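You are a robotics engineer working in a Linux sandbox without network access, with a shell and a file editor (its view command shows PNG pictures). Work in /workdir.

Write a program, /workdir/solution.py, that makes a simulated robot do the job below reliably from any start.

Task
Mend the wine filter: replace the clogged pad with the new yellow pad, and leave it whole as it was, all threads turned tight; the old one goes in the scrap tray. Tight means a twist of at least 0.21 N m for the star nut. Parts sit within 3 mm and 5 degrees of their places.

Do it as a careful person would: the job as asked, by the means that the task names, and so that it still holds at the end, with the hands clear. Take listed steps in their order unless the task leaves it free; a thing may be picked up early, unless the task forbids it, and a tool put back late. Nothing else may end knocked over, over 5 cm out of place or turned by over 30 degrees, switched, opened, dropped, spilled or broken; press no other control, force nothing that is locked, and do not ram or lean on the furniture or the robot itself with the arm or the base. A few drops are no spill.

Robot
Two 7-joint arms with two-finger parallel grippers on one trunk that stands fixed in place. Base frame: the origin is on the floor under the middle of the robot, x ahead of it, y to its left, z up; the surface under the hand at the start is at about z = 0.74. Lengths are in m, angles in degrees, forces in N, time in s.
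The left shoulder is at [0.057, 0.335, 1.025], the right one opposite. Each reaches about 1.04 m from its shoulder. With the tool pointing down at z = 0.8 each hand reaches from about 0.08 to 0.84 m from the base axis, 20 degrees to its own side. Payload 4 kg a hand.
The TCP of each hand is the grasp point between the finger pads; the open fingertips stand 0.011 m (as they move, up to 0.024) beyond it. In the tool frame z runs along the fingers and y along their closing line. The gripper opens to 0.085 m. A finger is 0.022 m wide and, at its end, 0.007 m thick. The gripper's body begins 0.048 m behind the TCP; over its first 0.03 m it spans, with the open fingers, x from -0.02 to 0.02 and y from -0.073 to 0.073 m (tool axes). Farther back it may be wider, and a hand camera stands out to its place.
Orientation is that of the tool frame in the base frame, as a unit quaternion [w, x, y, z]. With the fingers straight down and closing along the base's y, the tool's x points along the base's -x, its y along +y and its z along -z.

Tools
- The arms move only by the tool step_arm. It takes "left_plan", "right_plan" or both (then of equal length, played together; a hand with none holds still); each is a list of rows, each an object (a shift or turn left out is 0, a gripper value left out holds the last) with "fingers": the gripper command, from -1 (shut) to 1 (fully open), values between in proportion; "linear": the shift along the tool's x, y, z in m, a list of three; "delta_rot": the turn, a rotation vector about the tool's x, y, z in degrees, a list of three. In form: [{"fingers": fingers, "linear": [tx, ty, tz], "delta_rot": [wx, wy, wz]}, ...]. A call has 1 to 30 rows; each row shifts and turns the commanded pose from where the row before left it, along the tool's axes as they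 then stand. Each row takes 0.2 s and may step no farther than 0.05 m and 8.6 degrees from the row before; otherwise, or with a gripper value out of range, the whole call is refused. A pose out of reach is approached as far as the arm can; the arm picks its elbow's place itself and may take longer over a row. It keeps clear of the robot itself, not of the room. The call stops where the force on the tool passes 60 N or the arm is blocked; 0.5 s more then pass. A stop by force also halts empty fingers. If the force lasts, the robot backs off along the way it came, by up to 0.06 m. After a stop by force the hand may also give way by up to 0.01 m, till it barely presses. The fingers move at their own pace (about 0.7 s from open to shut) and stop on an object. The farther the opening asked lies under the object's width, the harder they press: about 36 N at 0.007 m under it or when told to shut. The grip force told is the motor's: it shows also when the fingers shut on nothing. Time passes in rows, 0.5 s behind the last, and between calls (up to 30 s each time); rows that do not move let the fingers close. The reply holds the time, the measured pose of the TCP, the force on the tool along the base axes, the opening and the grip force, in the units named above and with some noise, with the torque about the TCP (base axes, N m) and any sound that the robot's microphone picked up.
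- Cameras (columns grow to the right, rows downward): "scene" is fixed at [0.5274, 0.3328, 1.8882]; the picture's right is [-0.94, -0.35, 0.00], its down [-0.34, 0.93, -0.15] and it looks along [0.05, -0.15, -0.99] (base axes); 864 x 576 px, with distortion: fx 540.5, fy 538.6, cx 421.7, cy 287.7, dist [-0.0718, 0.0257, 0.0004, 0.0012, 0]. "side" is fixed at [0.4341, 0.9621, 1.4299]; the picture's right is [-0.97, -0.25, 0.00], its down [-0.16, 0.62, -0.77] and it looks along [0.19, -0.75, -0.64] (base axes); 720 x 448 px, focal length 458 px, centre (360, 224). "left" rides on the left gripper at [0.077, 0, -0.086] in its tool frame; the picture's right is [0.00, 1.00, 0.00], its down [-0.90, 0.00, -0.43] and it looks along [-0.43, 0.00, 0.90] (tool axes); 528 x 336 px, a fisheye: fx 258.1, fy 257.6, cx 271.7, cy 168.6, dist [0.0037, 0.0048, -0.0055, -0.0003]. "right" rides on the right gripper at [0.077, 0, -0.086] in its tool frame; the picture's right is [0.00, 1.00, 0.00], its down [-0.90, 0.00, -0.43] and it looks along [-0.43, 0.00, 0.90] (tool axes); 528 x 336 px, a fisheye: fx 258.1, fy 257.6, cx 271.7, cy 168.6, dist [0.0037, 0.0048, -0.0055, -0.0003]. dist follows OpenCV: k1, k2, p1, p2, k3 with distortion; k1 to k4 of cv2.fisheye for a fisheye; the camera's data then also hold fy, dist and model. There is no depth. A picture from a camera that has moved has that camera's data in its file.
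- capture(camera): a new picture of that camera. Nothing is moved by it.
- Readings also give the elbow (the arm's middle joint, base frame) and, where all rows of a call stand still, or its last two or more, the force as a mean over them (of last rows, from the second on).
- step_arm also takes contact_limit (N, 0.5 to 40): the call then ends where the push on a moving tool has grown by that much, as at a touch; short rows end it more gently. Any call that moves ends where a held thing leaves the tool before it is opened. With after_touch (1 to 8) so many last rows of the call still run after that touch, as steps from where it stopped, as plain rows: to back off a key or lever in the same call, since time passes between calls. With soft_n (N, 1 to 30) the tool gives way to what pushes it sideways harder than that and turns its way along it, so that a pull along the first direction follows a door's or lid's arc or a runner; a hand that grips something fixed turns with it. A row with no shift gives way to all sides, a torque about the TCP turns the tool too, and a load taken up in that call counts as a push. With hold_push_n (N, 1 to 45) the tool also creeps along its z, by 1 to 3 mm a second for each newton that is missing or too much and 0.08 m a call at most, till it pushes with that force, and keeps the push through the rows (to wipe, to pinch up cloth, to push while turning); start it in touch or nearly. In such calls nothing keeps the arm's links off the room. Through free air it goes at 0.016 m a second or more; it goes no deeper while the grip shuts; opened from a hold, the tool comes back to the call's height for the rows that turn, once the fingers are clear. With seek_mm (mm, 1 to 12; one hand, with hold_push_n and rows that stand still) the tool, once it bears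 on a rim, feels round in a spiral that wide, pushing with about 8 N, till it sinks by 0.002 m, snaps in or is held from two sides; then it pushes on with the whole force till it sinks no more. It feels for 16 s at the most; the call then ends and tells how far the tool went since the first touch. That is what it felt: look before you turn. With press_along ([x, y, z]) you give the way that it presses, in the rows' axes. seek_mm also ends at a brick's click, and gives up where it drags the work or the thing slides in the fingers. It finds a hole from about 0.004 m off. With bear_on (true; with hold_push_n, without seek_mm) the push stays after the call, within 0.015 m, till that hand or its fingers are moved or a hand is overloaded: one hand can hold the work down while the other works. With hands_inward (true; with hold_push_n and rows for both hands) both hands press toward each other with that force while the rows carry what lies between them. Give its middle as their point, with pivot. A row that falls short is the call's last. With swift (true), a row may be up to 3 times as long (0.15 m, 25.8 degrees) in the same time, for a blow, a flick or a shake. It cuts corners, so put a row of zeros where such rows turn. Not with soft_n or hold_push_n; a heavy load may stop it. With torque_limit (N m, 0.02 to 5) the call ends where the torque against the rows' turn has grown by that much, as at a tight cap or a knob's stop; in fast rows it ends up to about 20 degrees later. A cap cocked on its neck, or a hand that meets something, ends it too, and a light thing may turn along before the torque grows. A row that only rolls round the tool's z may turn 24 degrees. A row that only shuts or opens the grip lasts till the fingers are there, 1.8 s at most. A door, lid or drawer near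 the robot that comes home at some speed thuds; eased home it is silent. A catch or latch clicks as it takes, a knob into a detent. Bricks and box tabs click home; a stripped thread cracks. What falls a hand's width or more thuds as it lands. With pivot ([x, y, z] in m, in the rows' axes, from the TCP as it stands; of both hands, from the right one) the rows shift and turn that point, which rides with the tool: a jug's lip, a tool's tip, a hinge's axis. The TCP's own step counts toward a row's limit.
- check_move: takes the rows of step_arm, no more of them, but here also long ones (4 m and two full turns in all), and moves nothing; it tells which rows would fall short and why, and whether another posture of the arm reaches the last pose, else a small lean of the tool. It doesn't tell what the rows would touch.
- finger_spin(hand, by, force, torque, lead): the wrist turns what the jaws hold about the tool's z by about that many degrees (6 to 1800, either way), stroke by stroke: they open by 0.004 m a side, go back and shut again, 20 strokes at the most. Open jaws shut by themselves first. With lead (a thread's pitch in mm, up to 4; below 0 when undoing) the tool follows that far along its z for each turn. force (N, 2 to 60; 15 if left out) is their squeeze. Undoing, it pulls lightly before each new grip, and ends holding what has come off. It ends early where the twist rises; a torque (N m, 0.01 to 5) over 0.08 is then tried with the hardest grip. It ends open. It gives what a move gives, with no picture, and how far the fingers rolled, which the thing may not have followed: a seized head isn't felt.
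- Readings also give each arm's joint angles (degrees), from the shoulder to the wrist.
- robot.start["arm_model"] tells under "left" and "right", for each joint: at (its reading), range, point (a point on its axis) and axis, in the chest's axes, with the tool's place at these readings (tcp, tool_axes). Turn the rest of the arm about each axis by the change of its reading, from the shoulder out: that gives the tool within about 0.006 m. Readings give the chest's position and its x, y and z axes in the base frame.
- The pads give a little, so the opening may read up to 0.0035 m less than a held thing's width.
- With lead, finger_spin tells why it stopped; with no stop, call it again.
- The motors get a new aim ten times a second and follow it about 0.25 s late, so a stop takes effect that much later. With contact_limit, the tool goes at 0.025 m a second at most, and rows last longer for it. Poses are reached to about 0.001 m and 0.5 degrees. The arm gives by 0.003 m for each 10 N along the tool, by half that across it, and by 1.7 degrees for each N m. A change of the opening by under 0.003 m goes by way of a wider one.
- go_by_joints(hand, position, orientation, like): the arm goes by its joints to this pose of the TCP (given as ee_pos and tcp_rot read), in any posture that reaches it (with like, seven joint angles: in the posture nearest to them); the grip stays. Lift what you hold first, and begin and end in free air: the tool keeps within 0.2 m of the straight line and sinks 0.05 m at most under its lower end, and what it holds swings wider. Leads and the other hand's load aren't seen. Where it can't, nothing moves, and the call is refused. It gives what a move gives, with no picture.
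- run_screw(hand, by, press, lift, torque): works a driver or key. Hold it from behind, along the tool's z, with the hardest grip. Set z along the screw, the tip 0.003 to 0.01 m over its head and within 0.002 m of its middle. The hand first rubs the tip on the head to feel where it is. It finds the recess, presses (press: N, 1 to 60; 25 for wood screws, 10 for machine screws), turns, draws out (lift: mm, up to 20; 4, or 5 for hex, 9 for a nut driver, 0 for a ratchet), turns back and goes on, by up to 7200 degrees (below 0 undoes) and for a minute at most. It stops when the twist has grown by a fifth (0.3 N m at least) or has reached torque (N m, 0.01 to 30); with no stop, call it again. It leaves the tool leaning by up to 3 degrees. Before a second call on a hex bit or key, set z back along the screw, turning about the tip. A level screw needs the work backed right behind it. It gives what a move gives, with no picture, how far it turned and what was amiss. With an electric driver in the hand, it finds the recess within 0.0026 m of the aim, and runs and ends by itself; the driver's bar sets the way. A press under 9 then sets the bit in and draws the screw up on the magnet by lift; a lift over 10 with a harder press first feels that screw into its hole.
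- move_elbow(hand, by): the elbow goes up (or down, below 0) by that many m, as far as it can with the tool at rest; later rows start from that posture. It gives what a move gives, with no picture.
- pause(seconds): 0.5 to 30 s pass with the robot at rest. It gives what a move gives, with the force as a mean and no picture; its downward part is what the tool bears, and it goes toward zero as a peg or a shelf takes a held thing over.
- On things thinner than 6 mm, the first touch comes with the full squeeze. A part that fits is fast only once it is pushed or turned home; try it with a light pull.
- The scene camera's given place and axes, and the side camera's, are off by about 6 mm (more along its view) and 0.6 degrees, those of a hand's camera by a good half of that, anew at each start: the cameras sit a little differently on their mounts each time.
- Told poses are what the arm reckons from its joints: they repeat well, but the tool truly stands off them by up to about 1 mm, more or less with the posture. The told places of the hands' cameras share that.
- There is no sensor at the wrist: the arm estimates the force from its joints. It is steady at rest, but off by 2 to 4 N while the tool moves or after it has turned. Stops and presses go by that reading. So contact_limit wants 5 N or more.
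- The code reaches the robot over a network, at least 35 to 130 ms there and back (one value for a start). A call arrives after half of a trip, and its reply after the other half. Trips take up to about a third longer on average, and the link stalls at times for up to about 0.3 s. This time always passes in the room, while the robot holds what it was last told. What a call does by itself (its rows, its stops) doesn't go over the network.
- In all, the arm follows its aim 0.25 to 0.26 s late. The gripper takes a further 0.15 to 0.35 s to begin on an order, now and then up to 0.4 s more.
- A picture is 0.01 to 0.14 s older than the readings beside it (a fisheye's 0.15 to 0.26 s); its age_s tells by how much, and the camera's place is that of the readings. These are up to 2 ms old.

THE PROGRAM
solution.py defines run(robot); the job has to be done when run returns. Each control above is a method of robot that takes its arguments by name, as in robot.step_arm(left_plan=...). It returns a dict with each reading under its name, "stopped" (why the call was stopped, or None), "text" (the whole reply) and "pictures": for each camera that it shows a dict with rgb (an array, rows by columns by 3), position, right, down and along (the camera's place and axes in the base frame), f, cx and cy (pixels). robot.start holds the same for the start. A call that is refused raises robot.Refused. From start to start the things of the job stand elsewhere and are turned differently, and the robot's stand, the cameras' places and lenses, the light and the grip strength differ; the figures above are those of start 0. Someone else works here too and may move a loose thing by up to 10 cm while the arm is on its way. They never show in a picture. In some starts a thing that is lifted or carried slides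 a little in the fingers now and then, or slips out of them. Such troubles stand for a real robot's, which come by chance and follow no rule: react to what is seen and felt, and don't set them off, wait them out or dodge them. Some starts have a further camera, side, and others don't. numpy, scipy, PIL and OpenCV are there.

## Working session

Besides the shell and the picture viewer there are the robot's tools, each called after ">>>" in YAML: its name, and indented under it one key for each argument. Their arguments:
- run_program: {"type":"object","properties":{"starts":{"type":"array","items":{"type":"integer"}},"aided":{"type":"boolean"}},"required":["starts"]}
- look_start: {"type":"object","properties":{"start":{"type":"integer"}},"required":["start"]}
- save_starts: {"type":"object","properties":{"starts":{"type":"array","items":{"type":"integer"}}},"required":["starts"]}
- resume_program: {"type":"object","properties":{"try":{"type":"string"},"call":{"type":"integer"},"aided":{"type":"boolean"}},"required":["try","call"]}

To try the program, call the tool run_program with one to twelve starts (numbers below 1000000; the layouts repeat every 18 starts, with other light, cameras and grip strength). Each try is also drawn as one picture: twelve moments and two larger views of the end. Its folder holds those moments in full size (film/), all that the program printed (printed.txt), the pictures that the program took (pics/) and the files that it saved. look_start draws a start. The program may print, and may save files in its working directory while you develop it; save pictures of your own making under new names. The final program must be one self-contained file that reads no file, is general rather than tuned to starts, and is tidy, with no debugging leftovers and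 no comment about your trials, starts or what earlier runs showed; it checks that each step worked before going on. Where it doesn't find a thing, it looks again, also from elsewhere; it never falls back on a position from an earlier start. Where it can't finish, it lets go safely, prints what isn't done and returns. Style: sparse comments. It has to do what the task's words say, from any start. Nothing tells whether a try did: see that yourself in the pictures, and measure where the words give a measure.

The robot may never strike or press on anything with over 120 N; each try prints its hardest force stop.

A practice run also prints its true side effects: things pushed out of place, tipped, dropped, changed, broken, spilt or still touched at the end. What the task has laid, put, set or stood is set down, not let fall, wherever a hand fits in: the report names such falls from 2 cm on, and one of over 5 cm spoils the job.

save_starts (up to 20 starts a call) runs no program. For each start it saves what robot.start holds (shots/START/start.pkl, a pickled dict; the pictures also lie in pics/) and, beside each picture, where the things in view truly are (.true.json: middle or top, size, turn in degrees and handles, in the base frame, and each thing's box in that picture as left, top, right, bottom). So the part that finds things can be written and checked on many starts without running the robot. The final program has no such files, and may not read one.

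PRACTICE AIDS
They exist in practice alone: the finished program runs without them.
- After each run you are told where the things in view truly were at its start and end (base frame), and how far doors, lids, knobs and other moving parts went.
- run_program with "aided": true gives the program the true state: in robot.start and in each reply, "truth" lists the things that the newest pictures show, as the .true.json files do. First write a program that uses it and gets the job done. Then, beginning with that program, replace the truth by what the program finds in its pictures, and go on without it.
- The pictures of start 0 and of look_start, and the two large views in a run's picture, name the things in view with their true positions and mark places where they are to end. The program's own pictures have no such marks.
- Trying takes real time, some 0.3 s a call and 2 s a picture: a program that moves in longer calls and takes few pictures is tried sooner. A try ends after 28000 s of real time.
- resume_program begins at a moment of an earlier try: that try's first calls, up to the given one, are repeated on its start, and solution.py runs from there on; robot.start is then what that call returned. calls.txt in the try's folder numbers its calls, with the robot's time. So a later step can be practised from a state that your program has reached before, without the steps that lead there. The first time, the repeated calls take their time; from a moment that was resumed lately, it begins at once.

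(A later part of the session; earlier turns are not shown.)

>>> run_program:
  starts: [57,58,59,60,61,62,63,64,65,68,69,203]
  aided: true

```text
start 57: the program ran to its end; ended at 348 s after 128 calls; force stops 0; side effects: none; picture: runs/033_start57/film.png
truly, at the start (base frame, m): filter base middle [0.68, 0.15, 0.78], turned -97.0 degrees; yellow pad middle [0.593, 0.457, 0.764], turned -99.0 degrees; red filter plate middle [0.693, 0.148, 0.786], turned -97.0 degrees; white pad middle [0.693, 0.148, 0.794], turned -97.0 degrees; filter head middle [0.693, 0.148, 0.832], turned -97.0 degrees; star nut middle [0.701, 0.218, 0.821], turned -97.0 degrees; star nut middle [0.685, 0.079, 0.821], turned -97.0 degrees; clogged pad middle [0.693, 0.148, 0.778], turned -97.0 degrees; scrap top [0.628, -0.15, 0.744], turned -95.0 degrees; scrap tray middle [0.628, -0.15, 0.751], turned -95.0 degrees
truly, at the end (base frame, m): filter base middle [0.68, 0.15, 0.78], turned -97.0 degrees; yellow pad middle [0.593, 0.457, 0.764], turned -99.0 degrees; red filter plate middle [0.693, 0.148, 0.786], turned -97.0 degrees; white pad middle [0.693, 0.148, 0.794], turned -96.0 degrees; filter head middle [0.693, 0.148, 0.832], turned -97.0 degrees; star nut middle [0.653, 0.221, 0.777], turned 61.0 degrees; star nut middle [0.685, 0.079, 0.821], turned -96.0 degrees; clogged pad middle [0.693, 0.148, 0.778], turned -97.0 degrees; scrap top [0.628, -0.15, 0.744], turned -95.0 degrees; muslin middle [0.4, -0.533, 0.759], its own corners [[0.305, -0.573, 0.741], [0.348, -0.5, 0.741], [0.453, -0.508, 0.741], [0.394, -0.604, 0.742]], 23% lying open; blue glass cloth middle [0.576, -0.557, 0.76], its own corners [[0.573, -0.56, 0.741], [0.62,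 -0.44, 0.758], [0.628, -0.485, 0.771], [0.477, -0.613, 0.741]], 22% lying open; pad board middle [0.668, 0.446, 0.751], turned -99.0 degrees
drop first star nut (644.5 220.3 843.8|-127.65 t0.1)
Starting the step again: the first star nut has slipped.
FAILED 1 take off the first nut Trouble('the first star nut cannot be made out')

start 58: the program ran to its end; ended at 1180 s after 650 calls; force stops 0; side effects: none; picture: runs/033_start58/film.png
truly, at the start (base frame, m): filter base middle [0.645, 0.164, 0.78], turned -121.0 degrees; yellow pad middle [0.575, 0.457, 0.764], turned -80.0 degrees; red filter plate middle [0.657, 0.157, 0.786], turned -121.0 degrees; white pad middle [0.657, 0.157, 0.794], turned -121.0 degrees; filter head middle [0.657, 0.157, 0.832], turned -121.0 degrees; star nut middle [0.693, 0.217, 0.821], turned -121.0 degrees; star nut middle [0.62, 0.098, 0.821], turned -121.0 degrees; clogged pad middle [0.657, 0.157, 0.778], turned -121.0 degrees; scrap top [0.584, -0.141, 0.744], turned -97.0 degrees
truly, at the end (base frame, m): filter base middle [0.645, 0.165, 0.78], turned -121.0 degrees; yellow pad middle [0.657, 0.159, 0.778], turned -122.0 degrees; red filter plate middle [0.658, 0.158, 0.786], turned -121.0 degrees; white pad middle [0.655, 0.158, 0.794], turned -122.0 degrees; filter head middle [0.657, 0.159, 0.832], turned -121.0 degrees; star nut middle [0.693, 0.218, 0.821], turned -139.0 degrees; star nut middle [0.62, 0.098, 0.821], turned 119.0 degrees; clogged pad middle [0.586, -0.14, 0.746], turned -97.0 degrees; scrap top [0.584, -0.142, 0.744], turned -97.0 degrees; muslin middle [0.4, -0.533, 0.759], its own corners [[0.305, -0.573, 0.741], [0.348, -0.5, 0.741], [0.453, -0.509, 0.741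], [0.394, -0.604, 0.742]], 23% lying open; blue glass cloth middle [0.575, -0.557, 0.76], its own corners [[0.573, -0.56, 0.741], [0.619, -0.44, 0.758], [0.627, -0.485, 0.771], [0.477, -0.613, 0.741]], 22% lying open; pad board middle [0.649, 0.469, 0.751], turned -80.0 degrees
Starting the step again: the red plate has slipped.
drop white pad (606.4 254.8 875.0|69.44 t0.3)
Starting the step again: the white pad has slipped.
drop white pad (600.5 249.2 850.3|-122.52 t20.6)
Starting the step again: the white pad has slipped.
drop second star nut (598.7 121.7 892.4|38.39 t0.7)
Starting the step again: the second star nut has slipped.
drop second star nut (554.2 35.8 854.2|-113.27 t103.7)
Starting the step again: the second star nut has slipped.
END 1787.0364863872528

start 59: the program ran to its end; ended at 1820 s after 916 calls; force stops 0; side effects: none; picture: runs/033_start59/film.png
truly, at the start (base frame, m): filter base middle [0.644, 0.177, 0.78], turned -112.0 degrees; yellow pad middle [0.609, 0.46, 0.764], turned -87.0 degrees; red filter plate middle [0.656, 0.172, 0.786], turned -112.0 degrees; white pad middle [0.656, 0.172, 0.794], turned -112.0 degrees; filter head middle [0.656, 0.172, 0.832], turned -112.0 degrees; star nut middle [0.682, 0.237, 0.821], turned -112.0 degrees; star nut middle [0.631, 0.107, 0.821], turned -112.0 degrees; clogged pad middle [0.656, 0.172, 0.778], turned -112.0 degrees; scrap top [0.625, -0.166, 0.744], turned -108.0 degrees; pad board middle [0.684, 0.464, 0.751], turned -87.0 degrees
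truly, at the end (base frame, m): filter base middle [0.644, 0.177, 0.78], turned -112.0 degrees; yellow pad middle [0.658, 0.172, 0.778], turned -112.0 degrees; red filter plate middle [0.656, 0.172, 0.786], turned -112.0 degrees; white pad middle [0.657, 0.171, 0.794], turned -111.0 degrees; filter head middle [0.657, 0.17, 0.832], turned -112.0 degrees; star nut middle [0.682, 0.237, 0.821], turned -134.0 degrees; star nut middle [0.631, 0.107, 0.821], turned -5.0 degrees; clogged pad middle [0.621, -0.156, 0.746], turned -108.0 degrees; scrap top [0.625, -0.168, 0.744], turned -108.0 degrees; muslin middle [0.4, -0.533, 0.759], its own corners [[0.305, -0.573, 0.741], [0.348, -0.5, 0.741], [0.453, -0.509, 0.741], [0.394, -0.604, 0.742]], 23% lying open; blue glass cloth middle [0.575, -0.557, 0.76], its own corners [[0.573, -0.56, 0.741], [0.619, -0.44, 0.758], [0.627, -0.485, 0.771], [0.477, -0.613, 0.741]], 22% lying open; pad board middle [0.684, 0.464, 0.751], turned -87.0 degrees
drop yellow pad (608.5 459.1 843.2|93.58 t0.6)
Starting the step again: the yellow pad has slipped.
drop yellow pad (599.2 180.1 871.9|68.93 t0.3)
Starting the step again: the yellow pad has slipped.
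drop red plate (599.8 180.0 862.5|68.94 t0.1)
Starting the step again: the red plate has slipped.
drop first star nut (669.4 204.4 885.5|129.71 t1.3)
Starting the step again: the first star nut has slipped.
drop first star nut (656.6 172.6 919.2|38.72 t1.0)
Starting the step again: the first star nut has slipped.
drop second star nut (615.2 110.6 888.0|50.74 t1.8)
Starting the step again: the second star nut has slipped.
drop second star nut (485.2 142.4 858.7|-105.46 t111.9)
Starting the step again: the second star nut has slipped.
END 2782.4641406536102

start 60: the program ran to its end; ended at 1463 s after 829 calls; force stops 0; side effects: none; picture: runs/033_start60/film.png
truly, at the start (base frame, m): filter base middle [0.657, 0.109, 0.78], turned -93.0 degrees; yellow pad middle [0.541, 0.392, 0.764], turned -81.0 degrees; red filter plate middle [0.671, 0.108, 0.786], turned -93.0 degrees; white pad middle [0.671, 0.108, 0.794], turned -93.0 degrees; filter head middle [0.671, 0.108, 0.832], turned -93.0 degrees; star nut middle [0.674, 0.178, 0.821], turned -93.0 degrees; star nut middle [0.667, 0.038, 0.821], turned -93.0 degrees; clogged pad middle [0.671, 0.108, 0.778], turned -93.0 degrees; scrap top [0.554, -0.174, 0.744], turned -104.0 degrees; pad board middle [0.615, 0.404, 0.751], turned -81.0 degrees; scrap tray middle [0.554, -0.174, 0.751], turned -104.0 degrees
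truly, at the end (base frame, m): filter base middle [0.657, 0.109, 0.78], turned -93.0 degrees; yellow pad middle [0.671, 0.11, 0.778], turned -92.0 degrees; red filter plate middle [0.672, 0.109, 0.786], turned -92.0 degrees; white pad middle [0.672, 0.109, 0.794], turned -93.0 degrees; filter head middle [0.672, 0.11, 0.832], turned -93.0 degrees; star nut middle [0.674, 0.179, 0.821], turned 100.0 degrees; star nut middle [0.667, 0.039, 0.821], turned 52.0 degrees; clogged pad middle [0.555, -0.172, 0.746], turned -104.0 degrees; scrap top [0.555, -0.175, 0.744], turned -104.0 degrees; muslin middle [0.35, -0.583, 0.759], its own corners [[0.255, -0.623, 0.741], [0.298, -0.55, 0.741], [0.403, -0.558, 0.741], [0.344, -0.654, 0.742]], 23% lying open; blue glass cloth middle [0.526, -0.607, 0.76], its own corners [[0.523, -0.61, 0.741], [0.57, -0.49, 0.758], [0.578, -0.535, 0.771], [0.427, -0.663, 0.741]], 22% lying open; pad board middle [0.615, 0.404, 0.751], turned -81.0 degrees
Starting the step again: the clogged pad has slipped.
drop yellow pad (541.4 391.9 872.9|99.88 t0.3)
Starting the step again: the yellow pad has slipped.
Starting the step again: the red plate has slipped.
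drop filter head (670.1 107.9 834.6|87.52 t0.3)
Starting the step again: the filter head has slipped.
drop filter head (584.4 110.5 838.7|88.69 t0.6)
Starting the step again: the filter head has slipped.
drop second star nut (670.6 109.0 919.0|57.51 t0.5)
Starting the step again: the second star nut has slipped.
drop second star nut (512.7 129.1 769.7|103.08 t0.5)
Starting the step again: the second star nut has slipped.
END 2247.5903553962708

start 61: the program ran to its end; ended at 1328 s after 716 calls; force stops 0; side effects: none; picture: runs/033_start61/film.png
truly, at the start (base frame, m): filter base middle [0.583, 0.125, 0.78], turned -119.0 degrees; yellow pad middle [0.55, 0.433, 0.764], turned -98.0 degrees; red filter plate middle [0.595, 0.118, 0.786], turned -119.0 degrees; white pad middle [0.595, 0.118, 0.794], turned -119.0 degrees; filter head middle [0.595, 0.118, 0.832], turned -119.0 degrees; star nut middle [0.628, 0.18, 0.821], turned -119.0 degrees; star nut middle [0.562, 0.057, 0.821], turned -119.0 degrees; clogged pad middle [0.595, 0.118, 0.778], turned -119.0 degrees; scrap top [0.549, -0.188, 0.744], turned -87.0 degrees; scrap tray middle [0.549, -0.188, 0.751], turned -87.0 degrees
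truly, at the end (base frame, m): filter base middle [0.583, 0.125, 0.78], turned -119.0 degrees; yellow pad middle [0.595, 0.117, 0.778], turned -118.0 degrees; red filter plate middle [0.595, 0.118, 0.786], turned -119.0 degrees; white pad middle [0.595, 0.118, 0.794], turned -119.0 degrees; filter head middle [0.595, 0.117, 0.832], turned -118.0 degrees; star nut middle [0.629, 0.18, 0.821], turned -74.0 degrees; star nut middle [0.562, 0.057, 0.821], turned -6.0 degrees; clogged pad middle [0.551, -0.187, 0.746], turned -87.0 degrees; scrap top [0.55, -0.189, 0.744], turned -87.0 degrees; muslin middle [0.35, -0.583, 0.759], its own corners [[0.255, -0.623, 0.741], [0.298, -0.55, 0.741], [0.403, -0.558, 0.741], [0.344, -0.654, 0.742]], 23% lying open; blue glass cloth middle [0.526, -0.607, 0.76], its own corners [[0.523, -0.61, 0.741], [0.57, -0.49, 0.758], [0.578, -0.535, 0.771], [0.427, -0.663, 0.741]], 22% lying open; pad board middle [0.625, 0.423, 0.751], turned -98.0 degrees
drop second star nut (465.5 -4.6 841.5|138.14 t0.3)
Starting the step again: the second star nut has slipped.
drop second star nut (466.1 -4.6 765.2|138.35 t1.1)
Starting the step again: the second star nut has slipped.
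drop white pad (532.6 174.3 874.0|63.93 t0.3)
Starting the step again: the white pad has slipped.
drop first star nut (606.3 138.8 895.4|157.20 t2.2)
Starting the step again: the first star nut has slipped.
drop first star nut (626.8 178.4 850.9|-76.55 t49.7)
Starting the step again: the first star nut has slipped.
END 2103.2330508232117

start 62: the program ran to its end; ended at 1083 s after 637 calls; force stops 0; side effects: none; picture: runs/033_start62/film.png
truly, at the start (base frame, m): filter base middle [0.657, 0.109, 0.78], turned -94.0 degrees; yellow pad middle [0.527, 0.379, 0.764], turned -87.0 degrees; red filter plate middle [0.67, 0.108, 0.786], turned -94.0 degrees; white pad middle [0.67, 0.108, 0.794], turned -94.0 degrees; filter head middle [0.67, 0.108, 0.832], turned -94.0 degrees; star nut middle [0.674, 0.178, 0.821], turned -94.0 degrees; star nut middle [0.666, 0.038, 0.821], turned -94.0 degrees; clogged pad middle [0.67, 0.108, 0.778], turned -94.0 degrees; scrap top [0.57, -0.172, 0.744], turned -98.0 degrees; scrap tray middle [0.57, -0.172, 0.751], turned -98.0 degrees
truly, at the end (base frame, m): filter base middle [0.656, 0.109, 0.78], turned -94.0 degrees; yellow pad middle [0.67, 0.109, 0.778], turned -94.0 degrees; red filter plate middle [0.67, 0.109, 0.786], turned -94.0 degrees; white pad middle [0.669, 0.109, 0.794], turned -94.0 degrees; filter head middle [0.67, 0.108, 0.832], turned -94.0 degrees; star nut middle [0.674, 0.178, 0.821], turned 100.0 degrees; star nut middle [0.665, 0.038, 0.821], turned -122.0 degrees; clogged pad middle [0.568, -0.172, 0.746], turned -98.0 degrees; scrap top [0.57, -0.173, 0.744], turned -98.0 degrees; muslin middle [0.35, -0.583, 0.759], its own corners [[0.255, -0.623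, 0.741], [0.298, -0.55, 0.741], [0.403, -0.558, 0.741], [0.344, -0.654, 0.742]], 23% lying open; blue glass cloth middle [0.526, -0.607, 0.76], its own corners [[0.523, -0.61, 0.741], [0.57, -0.49, 0.758], [0.578, -0.535, 0.771], [0.427, -0.663, 0.741]], 22% lying open; pad board middle [0.602, 0.383, 0.751], turned -87.0 degrees
drop filter head (659.2 110.2 835.1|86.61 t0.5)
Starting the step again: the filter head has slipped.
drop second star nut (669.2 107.5 920.5|56.86 t0.3)
Starting the step again: the second star nut has slipped.
drop second star nut (582.4 -19.5 865.6|-123.84 t179.4)
Starting the step again: the second star nut has slipped.
END 1602.2509956359863

start 63: the program ran to its end; ended at 1439 s after 762 calls; force stops 0; side effects: none; picture: runs/033_start63/film.png
truly, at the start (base frame, m): filter base middle [0.672, 0.172, 0.78], turned -113.0 degrees; yellow pad middle [0.593, 0.443, 0.764], turned -86.0 degrees; red filter plate middle [0.684, 0.167, 0.786], turned -113.0 degrees; white pad middle [0.684, 0.167, 0.794], turned -113.0 degrees; filter head middle [0.684, 0.167, 0.832], turned -113.0 degrees; star nut middle [0.712, 0.231, 0.821], turned -113.0 degrees; star nut middle [0.656, 0.102, 0.821], turned -113.0 degrees; clogged pad middle [0.684, 0.167, 0.778], turned -113.0 degrees; scrap top [0.584, -0.122, 0.744], turned -77.0 degrees
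truly, at the end (base frame, m): filter base middle [0.672, 0.172, 0.78], turned -113.0 degrees; yellow pad middle [0.683, 0.165, 0.778], turned -114.0 degrees; red filter plate middle [0.684, 0.167, 0.786], turned -114.0 degrees; white pad middle [0.683, 0.167, 0.794], turned -114.0 degrees; filter head middle [0.684, 0.165, 0.832], turned -113.0 degrees; star nut middle [0.712, 0.231, 0.821], turned -74.0 degrees; star nut middle [0.656, 0.102, 0.821], turned -36.0 degrees; clogged pad middle [0.583, -0.107, 0.746], turned -77.0 degrees; scrap top [0.584, -0.122, 0.744], turned -77.0 degrees; muslin middle [0.4, -0.533, 0.759], its own corners [[0.305, -0.573, 0.741], [0.348, -0.5, 0.741], [0.453, -0.509, 0.741], [0.394, -0.604, 0.742]], 23% lying open; blue glass cloth middle [0.575, -0.557, 0.76], its own corners [[0.573, -0.56, 0.741], [0.619, -0.44, 0.758], [0.627, -0.485, 0.771], [0.477, -0.613, 0.741]], 22% lying open; pad board middle [0.667, 0.448, 0.751], turned -86.0 degrees
drop clogged pad (633.3 199.4 958.9|179.96 t0.3)
Starting the step again: the clogged pad has slipped.
drop first star nut (656.9 181.7 904.4|103.26 t0.9)
Starting the step again: the first star nut has slipped.
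drop first star nut (542.3 214.9 853.8|-168.44 t109.2)
Starting the step again: the first star nut has slipped.
drop second star nut (683.7 167.1 923.2|-82.81 t2.0)
Starting the step again: the second star nut has slipped.
drop second star nut (612.7 225.7 853.4|-108.75 t62.7)
Starting the step again: the second star nut has slipped.
END 2248.562407016754

start 64: the program ran to its end; ended at 858 s after 489 calls; force stops 0; side effects: none; picture: runs/033_start64/film.png
truly, at the start (base frame, m): filter base middle [0.693, 0.165, 0.78], turned -93.0 degrees; yellow pad middle [0.578, 0.477, 0.764], turned -102.0 degrees; red filter plate middle [0.706, 0.165, 0.786], turned -93.0 degrees; white pad middle [0.706, 0.165, 0.794], turned -93.0 degrees; filter head middle [0.706, 0.165, 0.832], turned -93.0 degrees; star nut middle [0.71, 0.234, 0.821], turned -93.0 degrees; star nut middle [0.703, 0.095, 0.821], turned -93.0 degrees; clogged pad middle [0.706, 0.165, 0.778], turned -93.0 degrees; scrap top [0.581, -0.154, 0.744], turned -69.0 degrees
truly, at the end (base frame, m): filter base middle [0.693, 0.165, 0.78], turned -93.0 degrees; yellow pad middle [0.707, 0.166, 0.778], turned -93.0 degrees; red filter plate middle [0.707, 0.165, 0.786], turned -92.0 degrees; white pad middle [0.707, 0.163, 0.794], turned -93.0 degrees; filter head middle [0.706, 0.164, 0.832], turned -93.0 degrees; star nut middle [0.81, 0.335, 0.753], turned 13.0 degrees; star nut middle [0.526, 0.049, 0.753], turned -85.0 degrees; clogged pad middle [0.58, -0.154, 0.746], turned -69.0 degrees; scrap top [0.582, -0.155, 0.744], turned -69.0 degrees; muslin middle [0.4, -0.533, 0.759], its own corners [[0.305, -0.573, 0.741], [0.348, -0.5, 0.741], [0.453,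 -0.509, 0.741], [0.394, -0.604, 0.742]], 23% lying open; blue glass cloth middle [0.575, -0.557, 0.76], its own corners [[0.573, -0.56, 0.741], [0.619, -0.44, 0.758], [0.627, -0.485, 0.771], [0.477, -0.613, 0.741]], 22% lying open; pad board middle [0.651, 0.461, 0.751], turned -102.0 degrees
drop second star nut (595.3 98.8 843.3|162.02 t0.3)
Starting the step again: the second star nut has slipped.
drop white pad (710.9 448.4 817.3|-102.71 t0.2)
Starting the step again: the white pad has slipped.
drop first star nut (707.3 175.7 909.4|81.58 t1.2)
Starting the step again: the first star nut has slipped.
FAILED 11 screw on the first nut Trouble('the first star nut cannot be picked up')

start 65: the program ran to its end; ended at 1496 s after 799 calls; force stops 0; side effects: none; picture: runs/033_start65/film.png
truly, at the start (base frame, m): filter base middle [0.663, 0.169, 0.78], turned -115.0 degrees; yellow pad middle [0.519, 0.47, 0.764], turned -91.0 degrees; red filter plate middle [0.675, 0.164, 0.786], turned -115.0 degrees; white pad middle [0.675, 0.164, 0.794], turned -115.0 degrees; filter head middle [0.675, 0.164, 0.832], turned -115.0 degrees; star nut middle [0.705, 0.227, 0.821], turned -115.0 degrees; star nut middle [0.646, 0.1, 0.821], turned -115.0 degrees; clogged pad middle [0.675, 0.164, 0.778], turned -115.0 degrees; scrap top [0.531, -0.149, 0.744], turned -94.0 degrees; scrap tray middle [0.531, -0.149, 0.751], turned -94.0 degrees
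truly, at the end (base frame, m): filter base middle [0.663, 0.169, 0.78], turned -115.0 degrees; yellow pad middle [0.676, 0.163, 0.778], turned -115.0 degrees; red filter plate middle [0.675, 0.163, 0.786], turned -115.0 degrees; white pad middle [0.676, 0.164, 0.794], turned -115.0 degrees; filter head middle [0.676, 0.163, 0.832], turned -115.0 degrees; star nut middle [0.705, 0.227, 0.821], turned 138.0 degrees; star nut middle [0.646, 0.1, 0.821], turned -121.0 degrees; clogged pad middle [0.534, -0.149, 0.746], turned -94.0 degrees; scrap top [0.531, -0.149, 0.744], turned -94.0 degrees; muslin middle [0.35, -0.533, 0.759], its own corners [[0.255, -0.573, 0.741], [0.298, -0.5, 0.741], [0.403, -0.509, 0.741], [0.344, -0.604, 0.742]], 23% lying open; blue glass cloth middle [0.525, -0.557, 0.76], its own corners [[0.523, -0.56, 0.741], [0.569, -0.44, 0.758], [0.577, -0.485, 0.771], [0.427, -0.613, 0.741]], 22% lying open; pad board middle [0.594, 0.469, 0.751], turned -91.0 degrees
drop first star nut (671.9 237.7 842.2|-95.52 t0.6)
Starting the step again: the first star nut has slipped.
drop second star nut (621.7 90.7 842.1|-87.38 t0.4)
Starting the step again: the second star nut has slipped.
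drop second star nut (606.9 68.1 803.9|-8.74 t65.0)
Starting the step again: the second star nut has slipped.
drop first star nut (620.2 218.1 883.9|56.83 t0.4)
Starting the step again: the first star nut has slipped.
END 2257.5180644989014

start 68: the program ran to its end; ended at 995 s after 573 calls; force stops 0; side effects: none; picture: runs/033_start68/film.png
truly, at the start (base frame, m): filter base middle [0.629, 0.163, 0.78], turned -52.0 degrees; yellow pad middle [0.572, 0.464, 0.764], turned -83.0 degrees; red filter plate middle [0.64, 0.171, 0.786], turned -52.0 degrees; white pad middle [0.64, 0.171, 0.794], turned -52.0 degrees; filter head middle [0.64, 0.171, 0.832], turned -52.0 degrees; star nut middle [0.597, 0.226, 0.821], turned -52.0 degrees; star nut middle [0.683, 0.116, 0.821], turned -52.0 degrees; clogged pad middle [0.64, 0.171, 0.778], turned -52.0 degrees; scrap top [0.593, -0.147, 0.744], turned -79.0 degrees; scrap tray middle [0.593, -0.147, 0.751], turned -79.0 degrees; pad board middle [0.646, 0.474, 0.751], turned -83.0 degrees
truly, at the end (base frame, m): filter base middle [0.627, 0.162, 0.78], turned -53.0 degrees; yellow pad middle [0.637, 0.169, 0.778], turned -54.0 degrees; red filter plate middle [0.637, 0.17, 0.786], turned -54.0 degrees; white pad middle [0.637, 0.17, 0.794], turned -54.0 degrees; filter head middle [0.638, 0.17, 0.832], turned -53.0 degrees; star nut middle [0.596, 0.226, 0.821], turned -130.0 degrees; star nut middle [0.679, 0.114, 0.821], turned 88.0 degrees; clogged pad middle [0.592, -0.148, 0.746], turned -79.0 degrees; scrap top [0.594, -0.148, 0.744], turned -79.0 degrees; muslin middle [0.4, -0.533, 0.759], its own corners [[0.305, -0.573, 0.741], [0.348, -0.5, 0.741], [0.453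, -0.509, 0.741], [0.394, -0.604, 0.742]], 23% lying open; blue glass cloth middle [0.575, -0.557, 0.76], its own corners [[0.573, -0.56, 0.741], [0.619, -0.44, 0.758], [0.627, -0.485, 0.771], [0.477, -0.613, 0.741]], 22% lying open; pad board middle [0.646, 0.474, 0.751], turned -83.0 degrees
drop second star nut (576.2 47.0 841.3|144.67 t0.2)
Starting the step again: the second star nut has slipped.
drop second star nut (682.7 115.6 832.6|-79.55 t0.9)
END 1533.3915975093842

start 69: the program ran to its end; ended at 518 s after 240 calls; force stops 0; side effects: none; picture: runs/033_start69/film.png
truly, at the start (base frame, m): filter base middle [0.614, 0.218, 0.78], turned -101.0 degrees; yellow pad middle [0.598, 0.515, 0.764], turned -85.0 degrees; red filter plate middle [0.627, 0.215, 0.786], turned -101.0 degrees; white pad middle [0.627, 0.215, 0.794], turned -101.0 degrees; filter head middle [0.627, 0.215, 0.832], turned -101.0 degrees; star nut middle [0.641, 0.284, 0.821], turned -101.0 degrees; star nut middle [0.614, 0.147, 0.821], turned -101.0 degrees; clogged pad middle [0.627, 0.215, 0.778], turned -101.0 degrees; scrap top [0.625, -0.074, 0.744], turned -99.0 degrees; scrap tray middle [0.625, -0.074, 0.751], turned -99.0 degrees
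truly, at the end (base frame, m): filter base middle [0.614, 0.218, 0.78], turned -101.0 degrees; yellow pad middle [0.598, 0.515, 0.764], turned -85.0 degrees; red filter plate middle [0.627, 0.215, 0.786], turned -101.0 degrees; white pad middle [0.627, 0.215, 0.794], turned -101.0 degrees; filter head middle [0.627, 0.215, 0.832], turned -101.0 degrees; star nut middle [0.487, 0.29, 0.753], turned -40.0 degrees; star nut middle [0.57, 0.112, 0.753], turned 60.0 degrees; clogged pad middle [0.627, 0.215, 0.778], turned -101.0 degrees; scrap top [0.625, -0.074, 0.744], turned -99.0 degrees; muslin middle [0.4, -0.483, 0.759], its own corners [[0.305, -0.523, 0.741], [0.348, -0.45, 0.741], [0.453, -0.458, 0.741], [0.394, -0.554, 0.742]], 23% lying open; blue glass cloth middle [0.576, -0.507, 0.76], its own corners [[0.573, -0.51, 0.741], [0.62, -0.39, 0.758], [0.628, -0.435, 0.771], [0.477, -0.563, 0.741]], 22% lying open
drop second star nut (570.2 111.2 843.0|-113.92 t0.3)
Starting the step again: the second star nut has slipped.
FAILED 2 take off the second nut Trouble('the second star nut cannot be picked up')

start 203: the program ran to its end; ended at 1037 s after 589 calls; force stops 0; side effects: none; picture: runs/033_start203/film.png
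truly, at the start (base frame, m): filter base middle [0.644, 0.177, 0.78], turned -112.0 degrees; yellow pad middle [0.609, 0.46, 0.764], turned -87.0 degrees; red filter plate middle [0.656, 0.172, 0.786], turned -112.0 degrees; white pad middle [0.656, 0.172, 0.794], turned -112.0 degrees; filter head middle [0.656, 0.172, 0.832], turned -112.0 degrees; star nut middle [0.682, 0.237, 0.821], turned -112.0 degrees; star nut middle [0.631, 0.107, 0.821], turned -112.0 degrees; clogged pad middle [0.656, 0.172, 0.778], turned -112.0 degrees; scrap top [0.625, -0.166, 0.744], turned -108.0 degrees; pad board middle [0.684, 0.464, 0.751], turned -87.0 degrees
truly, at the end (base frame, m): filter base middle [0.644, 0.177, 0.78], turned -112.0 degrees; yellow pad middle [0.657, 0.171, 0.778], turned -111.0 degrees; red filter plate middle [0.657, 0.172, 0.786], turned -112.0 degrees; white pad middle [0.656, 0.171, 0.794], turned -112.0 degrees; filter head middle [0.656, 0.171, 0.832], turned -112.0 degrees; star nut middle [0.682, 0.237, 0.821], turned 166.0 degrees; star nut middle [0.631, 0.107, 0.821], turned 127.0 degrees; clogged pad middle [0.616, -0.156, 0.746], turned -108.0 degrees; scrap top [0.626, -0.167, 0.744], turned -108.0 degrees; muslin middle [0.4, -0.533, 0.759], its own corners [[0.305, -0.573, 0.741], [0.348, -0.5, 0.741], [0.453, -0.509, 0.741], [0.394, -0.604, 0.742]], 23% lying open; blue glass cloth middle [0.575, -0.557, 0.76], its own corners [[0.573, -0.56, 0.741], [0.619, -0.44, 0.758], [0.627, -0.485, 0.771], [0.477, -0.613, 0.741]], 22% lying open; pad board middle [0.684, 0.464, 0.751], turned -87.0 degrees
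drop filter head (401.1 129.8 806.2|89.93 t0.2)
Starting the step again: the filter head has slipped.
Starting the step again: the yellow pad has slipped.
drop second star nut (545.6 20.8 802.2|128.39 t0.5)
Starting the step again: the second star nut has slipped.
drop second star nut (526.8 -12.6 805.0|-60.43 t0.0)
Starting the step again: the second star nut has slipped.
END 1647.534841299057
```

```bash
cd /workdir; for s in 57 69; do echo == $s; awk '/!!! DROP/{f=1} f' runs/033_start$s/log.txt | grep -vE "capture|rest<|<survey|^  File|^    [a-z~^(]*[(= ].*[^]]$" | cut -c1-165 | head -48; done
```

```text
== 57
!!! DROP first star nut (644.5 220.3 843.8|-127.65 t0.1)
  #69 move<travel t170/291 (643.4 219.7 874.6|-127.90 t0.2) j1 28 j7 -44 F[ 0.6 -0.6  1.4] T0.06 w48.4/0  
  #70 move<travel t172/293 (643.4 219.8 874.7|-127.90 t0.2) j1 28 j7 -44 F[ 0.2 -0.6  1.7] T0.07 w0.0/26  
  #71 grip<check_grip t173/294 (643.4 219.8 874.7|-127.90 t0.2) j1 28 j7 -44 F[ 0.9 -0.6  2.3] T0.08 w0.0/25  
  #72 move<travel t174/297 (644.5 220.5 993.0|-127.90 t0.2) j1 27 j7 -47 F[-1.5 -0.2  3. ] T-0.01 w0.0/26  
  #75 move<travel t182/309 (680.5 300.2 992.5|179.54 t0.3) j1 13 j7 8 F[-1.9 -1.7  3.8] T-0.05 w0.0/26  
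  #78 move<travel t192/329 (579.7 150.1 993.1|179.66 t0.5) j1 34 j7 -6 F[-1.3  0.8  2.4] T-0.05 w0.0/26  
  #81 move<travel t206/354 (500.8 350.8 992.4|-109.95 t0.3) j1 31 j7 -47 F[-1.3 -0.6  1.9] T0.07 w0.0/25  
  #84 move<travel t214/369 (429.6 200.2 992.2|179.77 t0.4) j1 45 j7 -9 F[-2.2  0.4  3. ] T0.08 w0.0/25  
  #87 move<travel t221/378 (600.9 470.1 992.7|179.77 t0.1) j1 2 j7 29 F[-1.1 -0.3  3.4] T-0.02 w0.0/26  
  #90 move<travel t233/399 (449.2 49.7 992.1|89.68 t0.1) j1 42 j7 59 F[0.2 1.2 0.2] T0.08 w0.0/26  
  #93 move<travel t243/415 (430.5 500.4 992.0|-180.00 t0.3) j1 5 j7 39 F[-1.3  0.4  2.2] T0.00 w0.0/25  
  #96 move<travel t254/433 (533.7 -116.9 992.0|170.13 t0.3) j1 50 j7 -27 F[-0.5  0.3  3.2] T-0.04 w0.0/26  
    survey first star nut (568.3 -276.0 752.0|178.08 t65.0) [([0.653, 0.221, 0.777], 61.0, 65), ([0.685, 0.079, 0.821], -96.0, 0)]
  #99 move<travel t267/454 (508.8 -203.1 830.9|49.03 t0.4) j1 51 j7 83 F[ 1.6  0.6 -2.2] T0.05 w0.0/26  
    spot first star nut (665.7 -274.3 744.0|26.20 t0.0) n30 sh0.52 exp (568.3 -276.0 752.0|178.08 t65.0) [([0.653, 0.221, 0.777], 61.0, 65), ([0.685, 0.079, 0.821], 
  #102 move<travel t277/471 (551.2 -161.9 836.7|115.99 t0.0) j1 49 j7 24 F[-0.5 -1.1  1.2] T-0.10 w0.0/25  
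    spot first star nut (569.3 -261.3 752.0|-129.50 t65.0) n30 sh0.51 exp (665.7 -274.3 744.0|26.20 t0.0) [([0.653, 0.221, 0.777], 61.0, 65), ([0.685, 0.079, 0.821],
  #105 move<travel t287/487 (506.9 -205.2 830.8|41.37 t0.3) j1 51 j7 90 F[ 0.3  0.5 -0.9] T-0.04 w0.0/25  
    spot first star nut (650.9 -281.4 758.5|111.23 t90.0) n35 sh0.62 exp (569.3 -261.3 752.0|-129.50 t65.0) [([0.653, 0.221, 0.777], 61.0, 65), ([0.685, 0.079, 0.821
  #108 move<travel t296/502 (552.0 -165.9 830.9|111.19 t0.1) j1 49 j7 28 F[-1.   0.8  2.1] T0.04 w0.0/26  
    spot first star nut (255.7 -213.9 748.0|-134.79 t65.0) n24 sh0.86 exp (650.9 -281.4 758.5|111.23 t90.0) [([0.653, 0.221, 0.777], 61.0, 65), ([0.685, 0.079, 0.821
  #111 move<travel t306/517 (241.7 -211.4 827.2|171.40 t0.3) j1 86 j7 -45 F[-2.1 -0.7  3.1] T0.02 w0.0/26  
    spot first star nut False exp (255.7 -213.9 748.0|-134.79 t65.0) [([0.653, 0.221, 0.777], 61.0, 65), ([0.685, 0.079, 0.821], -96.0, 0)]
  #114 move<travel t310/524 (398.5 -213.3 991.5|171.28 t0.2) j1 66 j7 -40 F[-2.2 -0.8  2.2] T-0.05 w0.0/26  
  #117 move<travel t315/533 (429.0 -99.2 991.6|169.90 t0.2) j1 64 j7 -26 F[-2.3  0.1  3.1] T0.03 w0.0/26  
  #120 move<travel t321/544 (534.3 -116.3 991.2|169.90 t0.1) j1 50 j7 -25 F[-1.8  0.1  2.8] T-0.08 w0.0/26  
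    survey first star nut (567.4 -276.3 752.0|173.91 t65.0) [([0.653, 0.221, 0.777], 61.0, 65), ([0.685, 0.079, 0.821], -96.0, 0)]
  #123 move<travel t335/568 (508.9 -202.7 830.4|44.92 t0.1) j1 52 j7 88 F[-0.3  1.5 -0.3] T0.04 w0.0/26  
    spot first star nut (681.0 -266.3 752.0|-95.83 t65.0) n29 sh0.58 exp (567.4 -276.3 752.0|173.91 t65.0) [([0.653, 0.221, 0.777], 61.0, 65), ([0.685, 0.079, 0.821]
Traceback (most recent call last):
<run_path>.Trouble: the first star nut cannot be made out

  #126 grip<withdraw t343/584 (508.9 -202.5 830.5|44.92 t0.1) j1 52 j7 88 F[ 0.5  1.  -1.3] T0.10 w12.8/0  
  #127 move<withdraw t344/586 (509.5 -203.0 941.6|44.92 t0.2) j1 50 j7 86 F[-0.3 -0.1 -1. ] T-0.02 w12.8/0  
  #128 move<travel t348/589 (449.4 310.5 1082.0|45.03 t0.2) j1 18 j7 136 F[ 0.4  0.8 -1.6] T-0.10 w12.8/0  
== 69
!!! DROP second star nut (570.2 111.2 843.0|-113.92 t0.3)
  #118 move<travel t296/503 (569.2 111.6 873.0|-114.34 t0.1) j1 52 j7 -57 F[ 3.3  2.6 -2.3] T-0.06 w48.4/0  ['heard: thud']
  #119 move<travel t297/505 (569.2 111.6 873.0|-114.34 t0.1) j1 52 j7 -57 F[ 3.8  2.  -2. ] T-0.05 w0.0/26  
  #120 grip<check_grip t298/507 (569.2 111.6 873.0|-114.34 t0.1) j1 52 j7 -57 F[ 3.6  2.1 -1.6] T-0.05 w0.0/26  
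  #121 move<travel t300/508 (570.0 110.9 992.9|-120.25 t0.1) j1 51 j7 -57 F[ 1.4  3.9 -0.9] T0.03 w0.0/26  
  #124 move<travel t309/523 (579.8 150.5 992.7|179.89 t0.1) j1 42 j7 1 F[ 3.9  1.5 -1.1] T0.09 w0.0/26  
  #127 move<travel t319/539 (449.7 50.1 992.0|90.16 t0.2) j1 52 j7 65 F[2.2 3.2 0.2] T-0.03 w0.0/26  
  #130 move<travel t328/553 (429.9 200.1 992.6|179.77 t0.2) j1 58 j7 -2 F[ 3.9  1.  -3.2] T0.00 w0.0/26  
  #133 move<travel t336/565 (679.4 300.3 992.1|-179.77 t0.1) j1 18 j7 12 F[ 1.8  3.  -0.9] T-0.06 w0.0/26  
  #136 move<travel t345/586 (535.0 -116.4 992.7|170.13 t0.2) j1 53 j7 -22 F[ 2.3  3.3 -2.1] T-0.05 w0.0/26  
    survey second star nut (553.9 -172.4 752.0|-50.78 t65.0) [([0.487, 0.29, 0.753], -40.0, 0), ([0.57, 0.112, 0.753], 60.0, 0)]
  #139 move<travel t356/602 (540.7 -175.8 833.6|45.65 t0.2) j1 52 j7 94 F[-0.5  1.4  1.3] T0.11 w0.0/26  
    spot second star nut (656.2 -200.5 744.0|38.12 t0.0) n24 sh0.69 exp (553.9 -172.4 752.0|-50.78 t65.0) [([0.487, 0.29, 0.753], -40.0, 0), ([0.57, 0.112, 0.753], 6
  #142 move<travel t364/616 (582.2 -133.8 837.6|98.44 t0.2) j1 48 j7 48 F[ 1.9  4.  -1.3] T0.11 w0.0/26  
    spot second star nut (549.4 -183.8 744.0|0.80 t0.0) n27 sh0.47 exp (656.2 -200.5 744.0|38.12 t0.0) [([0.487, 0.29, 0.753], -40.0, 0), ([0.57, 0.112, 0.753], 60.0
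  #145 move<travel t373/631 (541.2 -175.1 837.7|45.90 t0.2) j1 51 j7 94 F[-1.1  1.8 -1. ] T0.02 w0.0/26  
    spot second star nut (656.5 -200.7 744.0|90.19 t0.0) n25 sh0.69 exp (549.4 -183.8 744.0|0.80 t0.0) [([0.487, 0.29, 0.753], -40.0, 0), ([0.57, 0.112, 0.753], 60.0
  #148 move<travel t381/646 (581.9 -133.3 837.2|105.27 t0.1) j1 48 j7 41 F[ 2.1  1.8 -2.3] T0.11 w0.0/26  
    spot second star nut (549.5 -183.3 744.0|-9.64 t0.0) n27 sh0.47 exp (656.5 -200.7 744.0|90.19 t0.0) [([0.487, 0.29, 0.753], -40.0, 0), ([0.57, 0.112, 0.753], 60.
  #151 move<travel t389/660 (541.2 -174.6 836.1|50.57 t0.1) j1 52 j7 90 F[ 0.8  0.5 -0.5] T0.07 w0.0/26  
    spot second star nut (656.6 -200.8 744.0|91.04 t0.0) n26 sh0.46 exp (549.5 -183.3 744.0|-9.64 t0.0) [([0.487, 0.29, 0.753], -40.0, 0), ([0.57, 0.112, 0.753], 60.
  #154 move<travel t397/671 (581.7 -133.8 837.0|106.26 t0.1) j1 48 j7 41 F[ 2.4  2.7 -1.6] T0.01 w0.0/26  
    spot second star nut (659.5 -200.3 744.0|22.14 t0.0) n29 sh0.50 exp (656.6 -200.8 744.0|91.04 t0.0) [([0.487, 0.29, 0.753], -40.0, 0), ([0.57, 0.112, 0.753], 60.
  #157 move<travel t405/683 (581.7 -132.9 846.3|105.11 t0.1) j1 48 j7 42 F[ 1.4  1.7 -2.3] T0.04 w0.0/26  
  #158 move<settle t406/685 (601.4 -151.7 846.1|104.95 t0.2) j1 42 j7 34 F[ 1.2  3.1 -1.5] T0.07 w0.0/26  ['left hand out of reach, approached as far as the arm can:
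  #159 move<settle t408/687 (602.5 -151.8 845.4|104.95 t0.3) j1 42 j7 34 F[ 0.8  3.6 -1.3] T0.08 w0.0/26  ['left hand out of reach, approached as far as the arm can:
  #160 move<settle t409/688 (603.7 -152.7 845.7|104.95 t0.7) j1 42 j7 34 F[1.5 2.  0.5] T0.06 w0.0/26  ['left hand out of reach, approached as far as the arm can: ro
  #161 move<travel t411/690 (582.1 -131.8 835.3|112.18 t0.3) j1 49 j7 36 F[ 3.   1.8 -1.1] T0.09 w0.0/26  
    spot second star nut (660.8 -200.4 744.0|22.44 t0.0) n25 sh0.43 exp (659.5 -200.3 744.0|22.14 t0.0) [([0.487, 0.29, 0.753], -40.0, 0), ([0.57, 0.112, 0.753], 60.
  #164 move<travel t414/694 (579.4 -130.8 843.4|105.27 t0.2) j1 49 j7 42 F[ 2.1  0.3 -0.9] T0.11 w0.0/26  
  #165 move<settle t415/695 (602.4 -151.4 843.8|105.21 t0.3) j1 42 j7 34 F[ 1.8  1.6 -0.4] T0.13 w0.0/27  ['left hand out of reach, approached as far as the arm can:
  #166 move<settle t416/697 (603.3 -151.9 843.3|105.20 t0.5) j1 42 j7 34 F[ 0.7  1.1 -0.3] T0.10 w0.0/27  ['left hand out of reach, approached as far as the arm can:
  #167 move<settle t418/698 (604.7 -152.6 843.5|105.20 t0.7) j1 42 j7 34 F[ 1.5  2.6 -0.9] T0.11 w0.0/26  ['left hand out of reach, approached as far as the arm can:
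  #168 move<travel t420/699 (582.6 -131.4 834.5|112.43 t0.3) j1 49 j7 36 F[ 2.1  3.1 -1.3] T0.11 w0.0/26  
    spot second star nut (662.1 -200.3 744.0|24.23 t0.0) n30 sh0.52 exp (660.8 -200.4 744.0|22.44 t0.0) [([0.487, 0.29, 0.753], -40.0, 0), ([0.57, 0.112, 0.753], 60.
  #171 move<travel t422/704 (580.3 -130.5 843.0|104.95 t0.1) j1 49 j7 43 F[ 3.3  0.4 -0.1] T0.05 w0.0/26  
  #172 move<settle t424/705 (603.3 -150.7 843.7|104.95 t0.4) j1 42 j7 34 F[ 1.4  1.1 -0.1] T0.02 w0.0/26  ['left hand out of reach, approached as far as the arm can:
  #173 move<settle t425/707 (603.6 -151.2 843.3|104.95 t0.3) j1 42 j7 34 F[ 3.   3.4 -2.7] T0.03 w0.0/26  ['left hand out of reach, approached as far as the arm can:
  #174 move<settle t427/708 (604.6 -152.4 842.7|104.95 t0.7) j1 42 j7 34 F[ 1.1  3.8 -0.7] T0.01 w0.0/26  ['left hand out of reach, approached as far as the arm can:
  #175 move<travel t429/711 (584.1 -131.3 835.6|114.34 t0.3) j1 50 j7 35 F[ 1.4  1.  -0.7] T0.05 w0.0/26  
    spot second star nut (662.6 -200.5 744.0|23.51 t0.0) n21 sh0.39 exp (662.1 -200.3 744.0|24.23 t0.0) [([0.487, 0.29, 0.753], -40.0, 0), ([0.57, 0.112, 0.753], 60.
  #178 move<travel t432/715 (581.4 -130.8 844.4|104.95 t0.4) j1 50 j7 44 F[2.5 3.8 0.4] T0.10 w0.0/26  
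  #179 move<settle t433/716 (603.2 -150.1 844.8|104.95 t0.7) j1 42 j7 34 F[ 2.6  2.1 -0.5] T0.01 w0.0/26  ['left hand out of reach, approached as far as the arm can:
  #180 move<settle t434/718 (604.5 -150.9 843.7|104.95 t0.6) j1 42 j7 34 F[ 3.   2.1 -0.1] T0.00 w0.0/26  ['left hand out of reach, approached as far as the arm can:
  #181 move<settle t436/719 (605.2 -151.8 843.6|104.95 t0.7) j1 42 j7 34 F[ 2.4  4.4 -0.4] T0.00 w0.0/26  ['left hand out of reach, approached as far as the arm can:
  #182 move<travel t438/722 (584.8 -131.3 835.0|113.51 t0.1) j1 50 j7 36 F[3.3 1.6 0.9] T0.06 w0.0/26  
    spot second star nut (662.5 -200.3 744.0|26.06 t0.0) n23 sh0.40 exp (662.6 -200.5 744.0|23.51 t0.0) [([0.487, 0.29, 0.753], -40.0, 0), ([0.57, 0.112, 0.753], 60.
  #185 move<travel t441/726 (581.1 -130.0 843.8|105.21 t0.2) j1 50 j7 44 F[ 0.5  1.3 -0.1] T0.00 w0.0/26  
```

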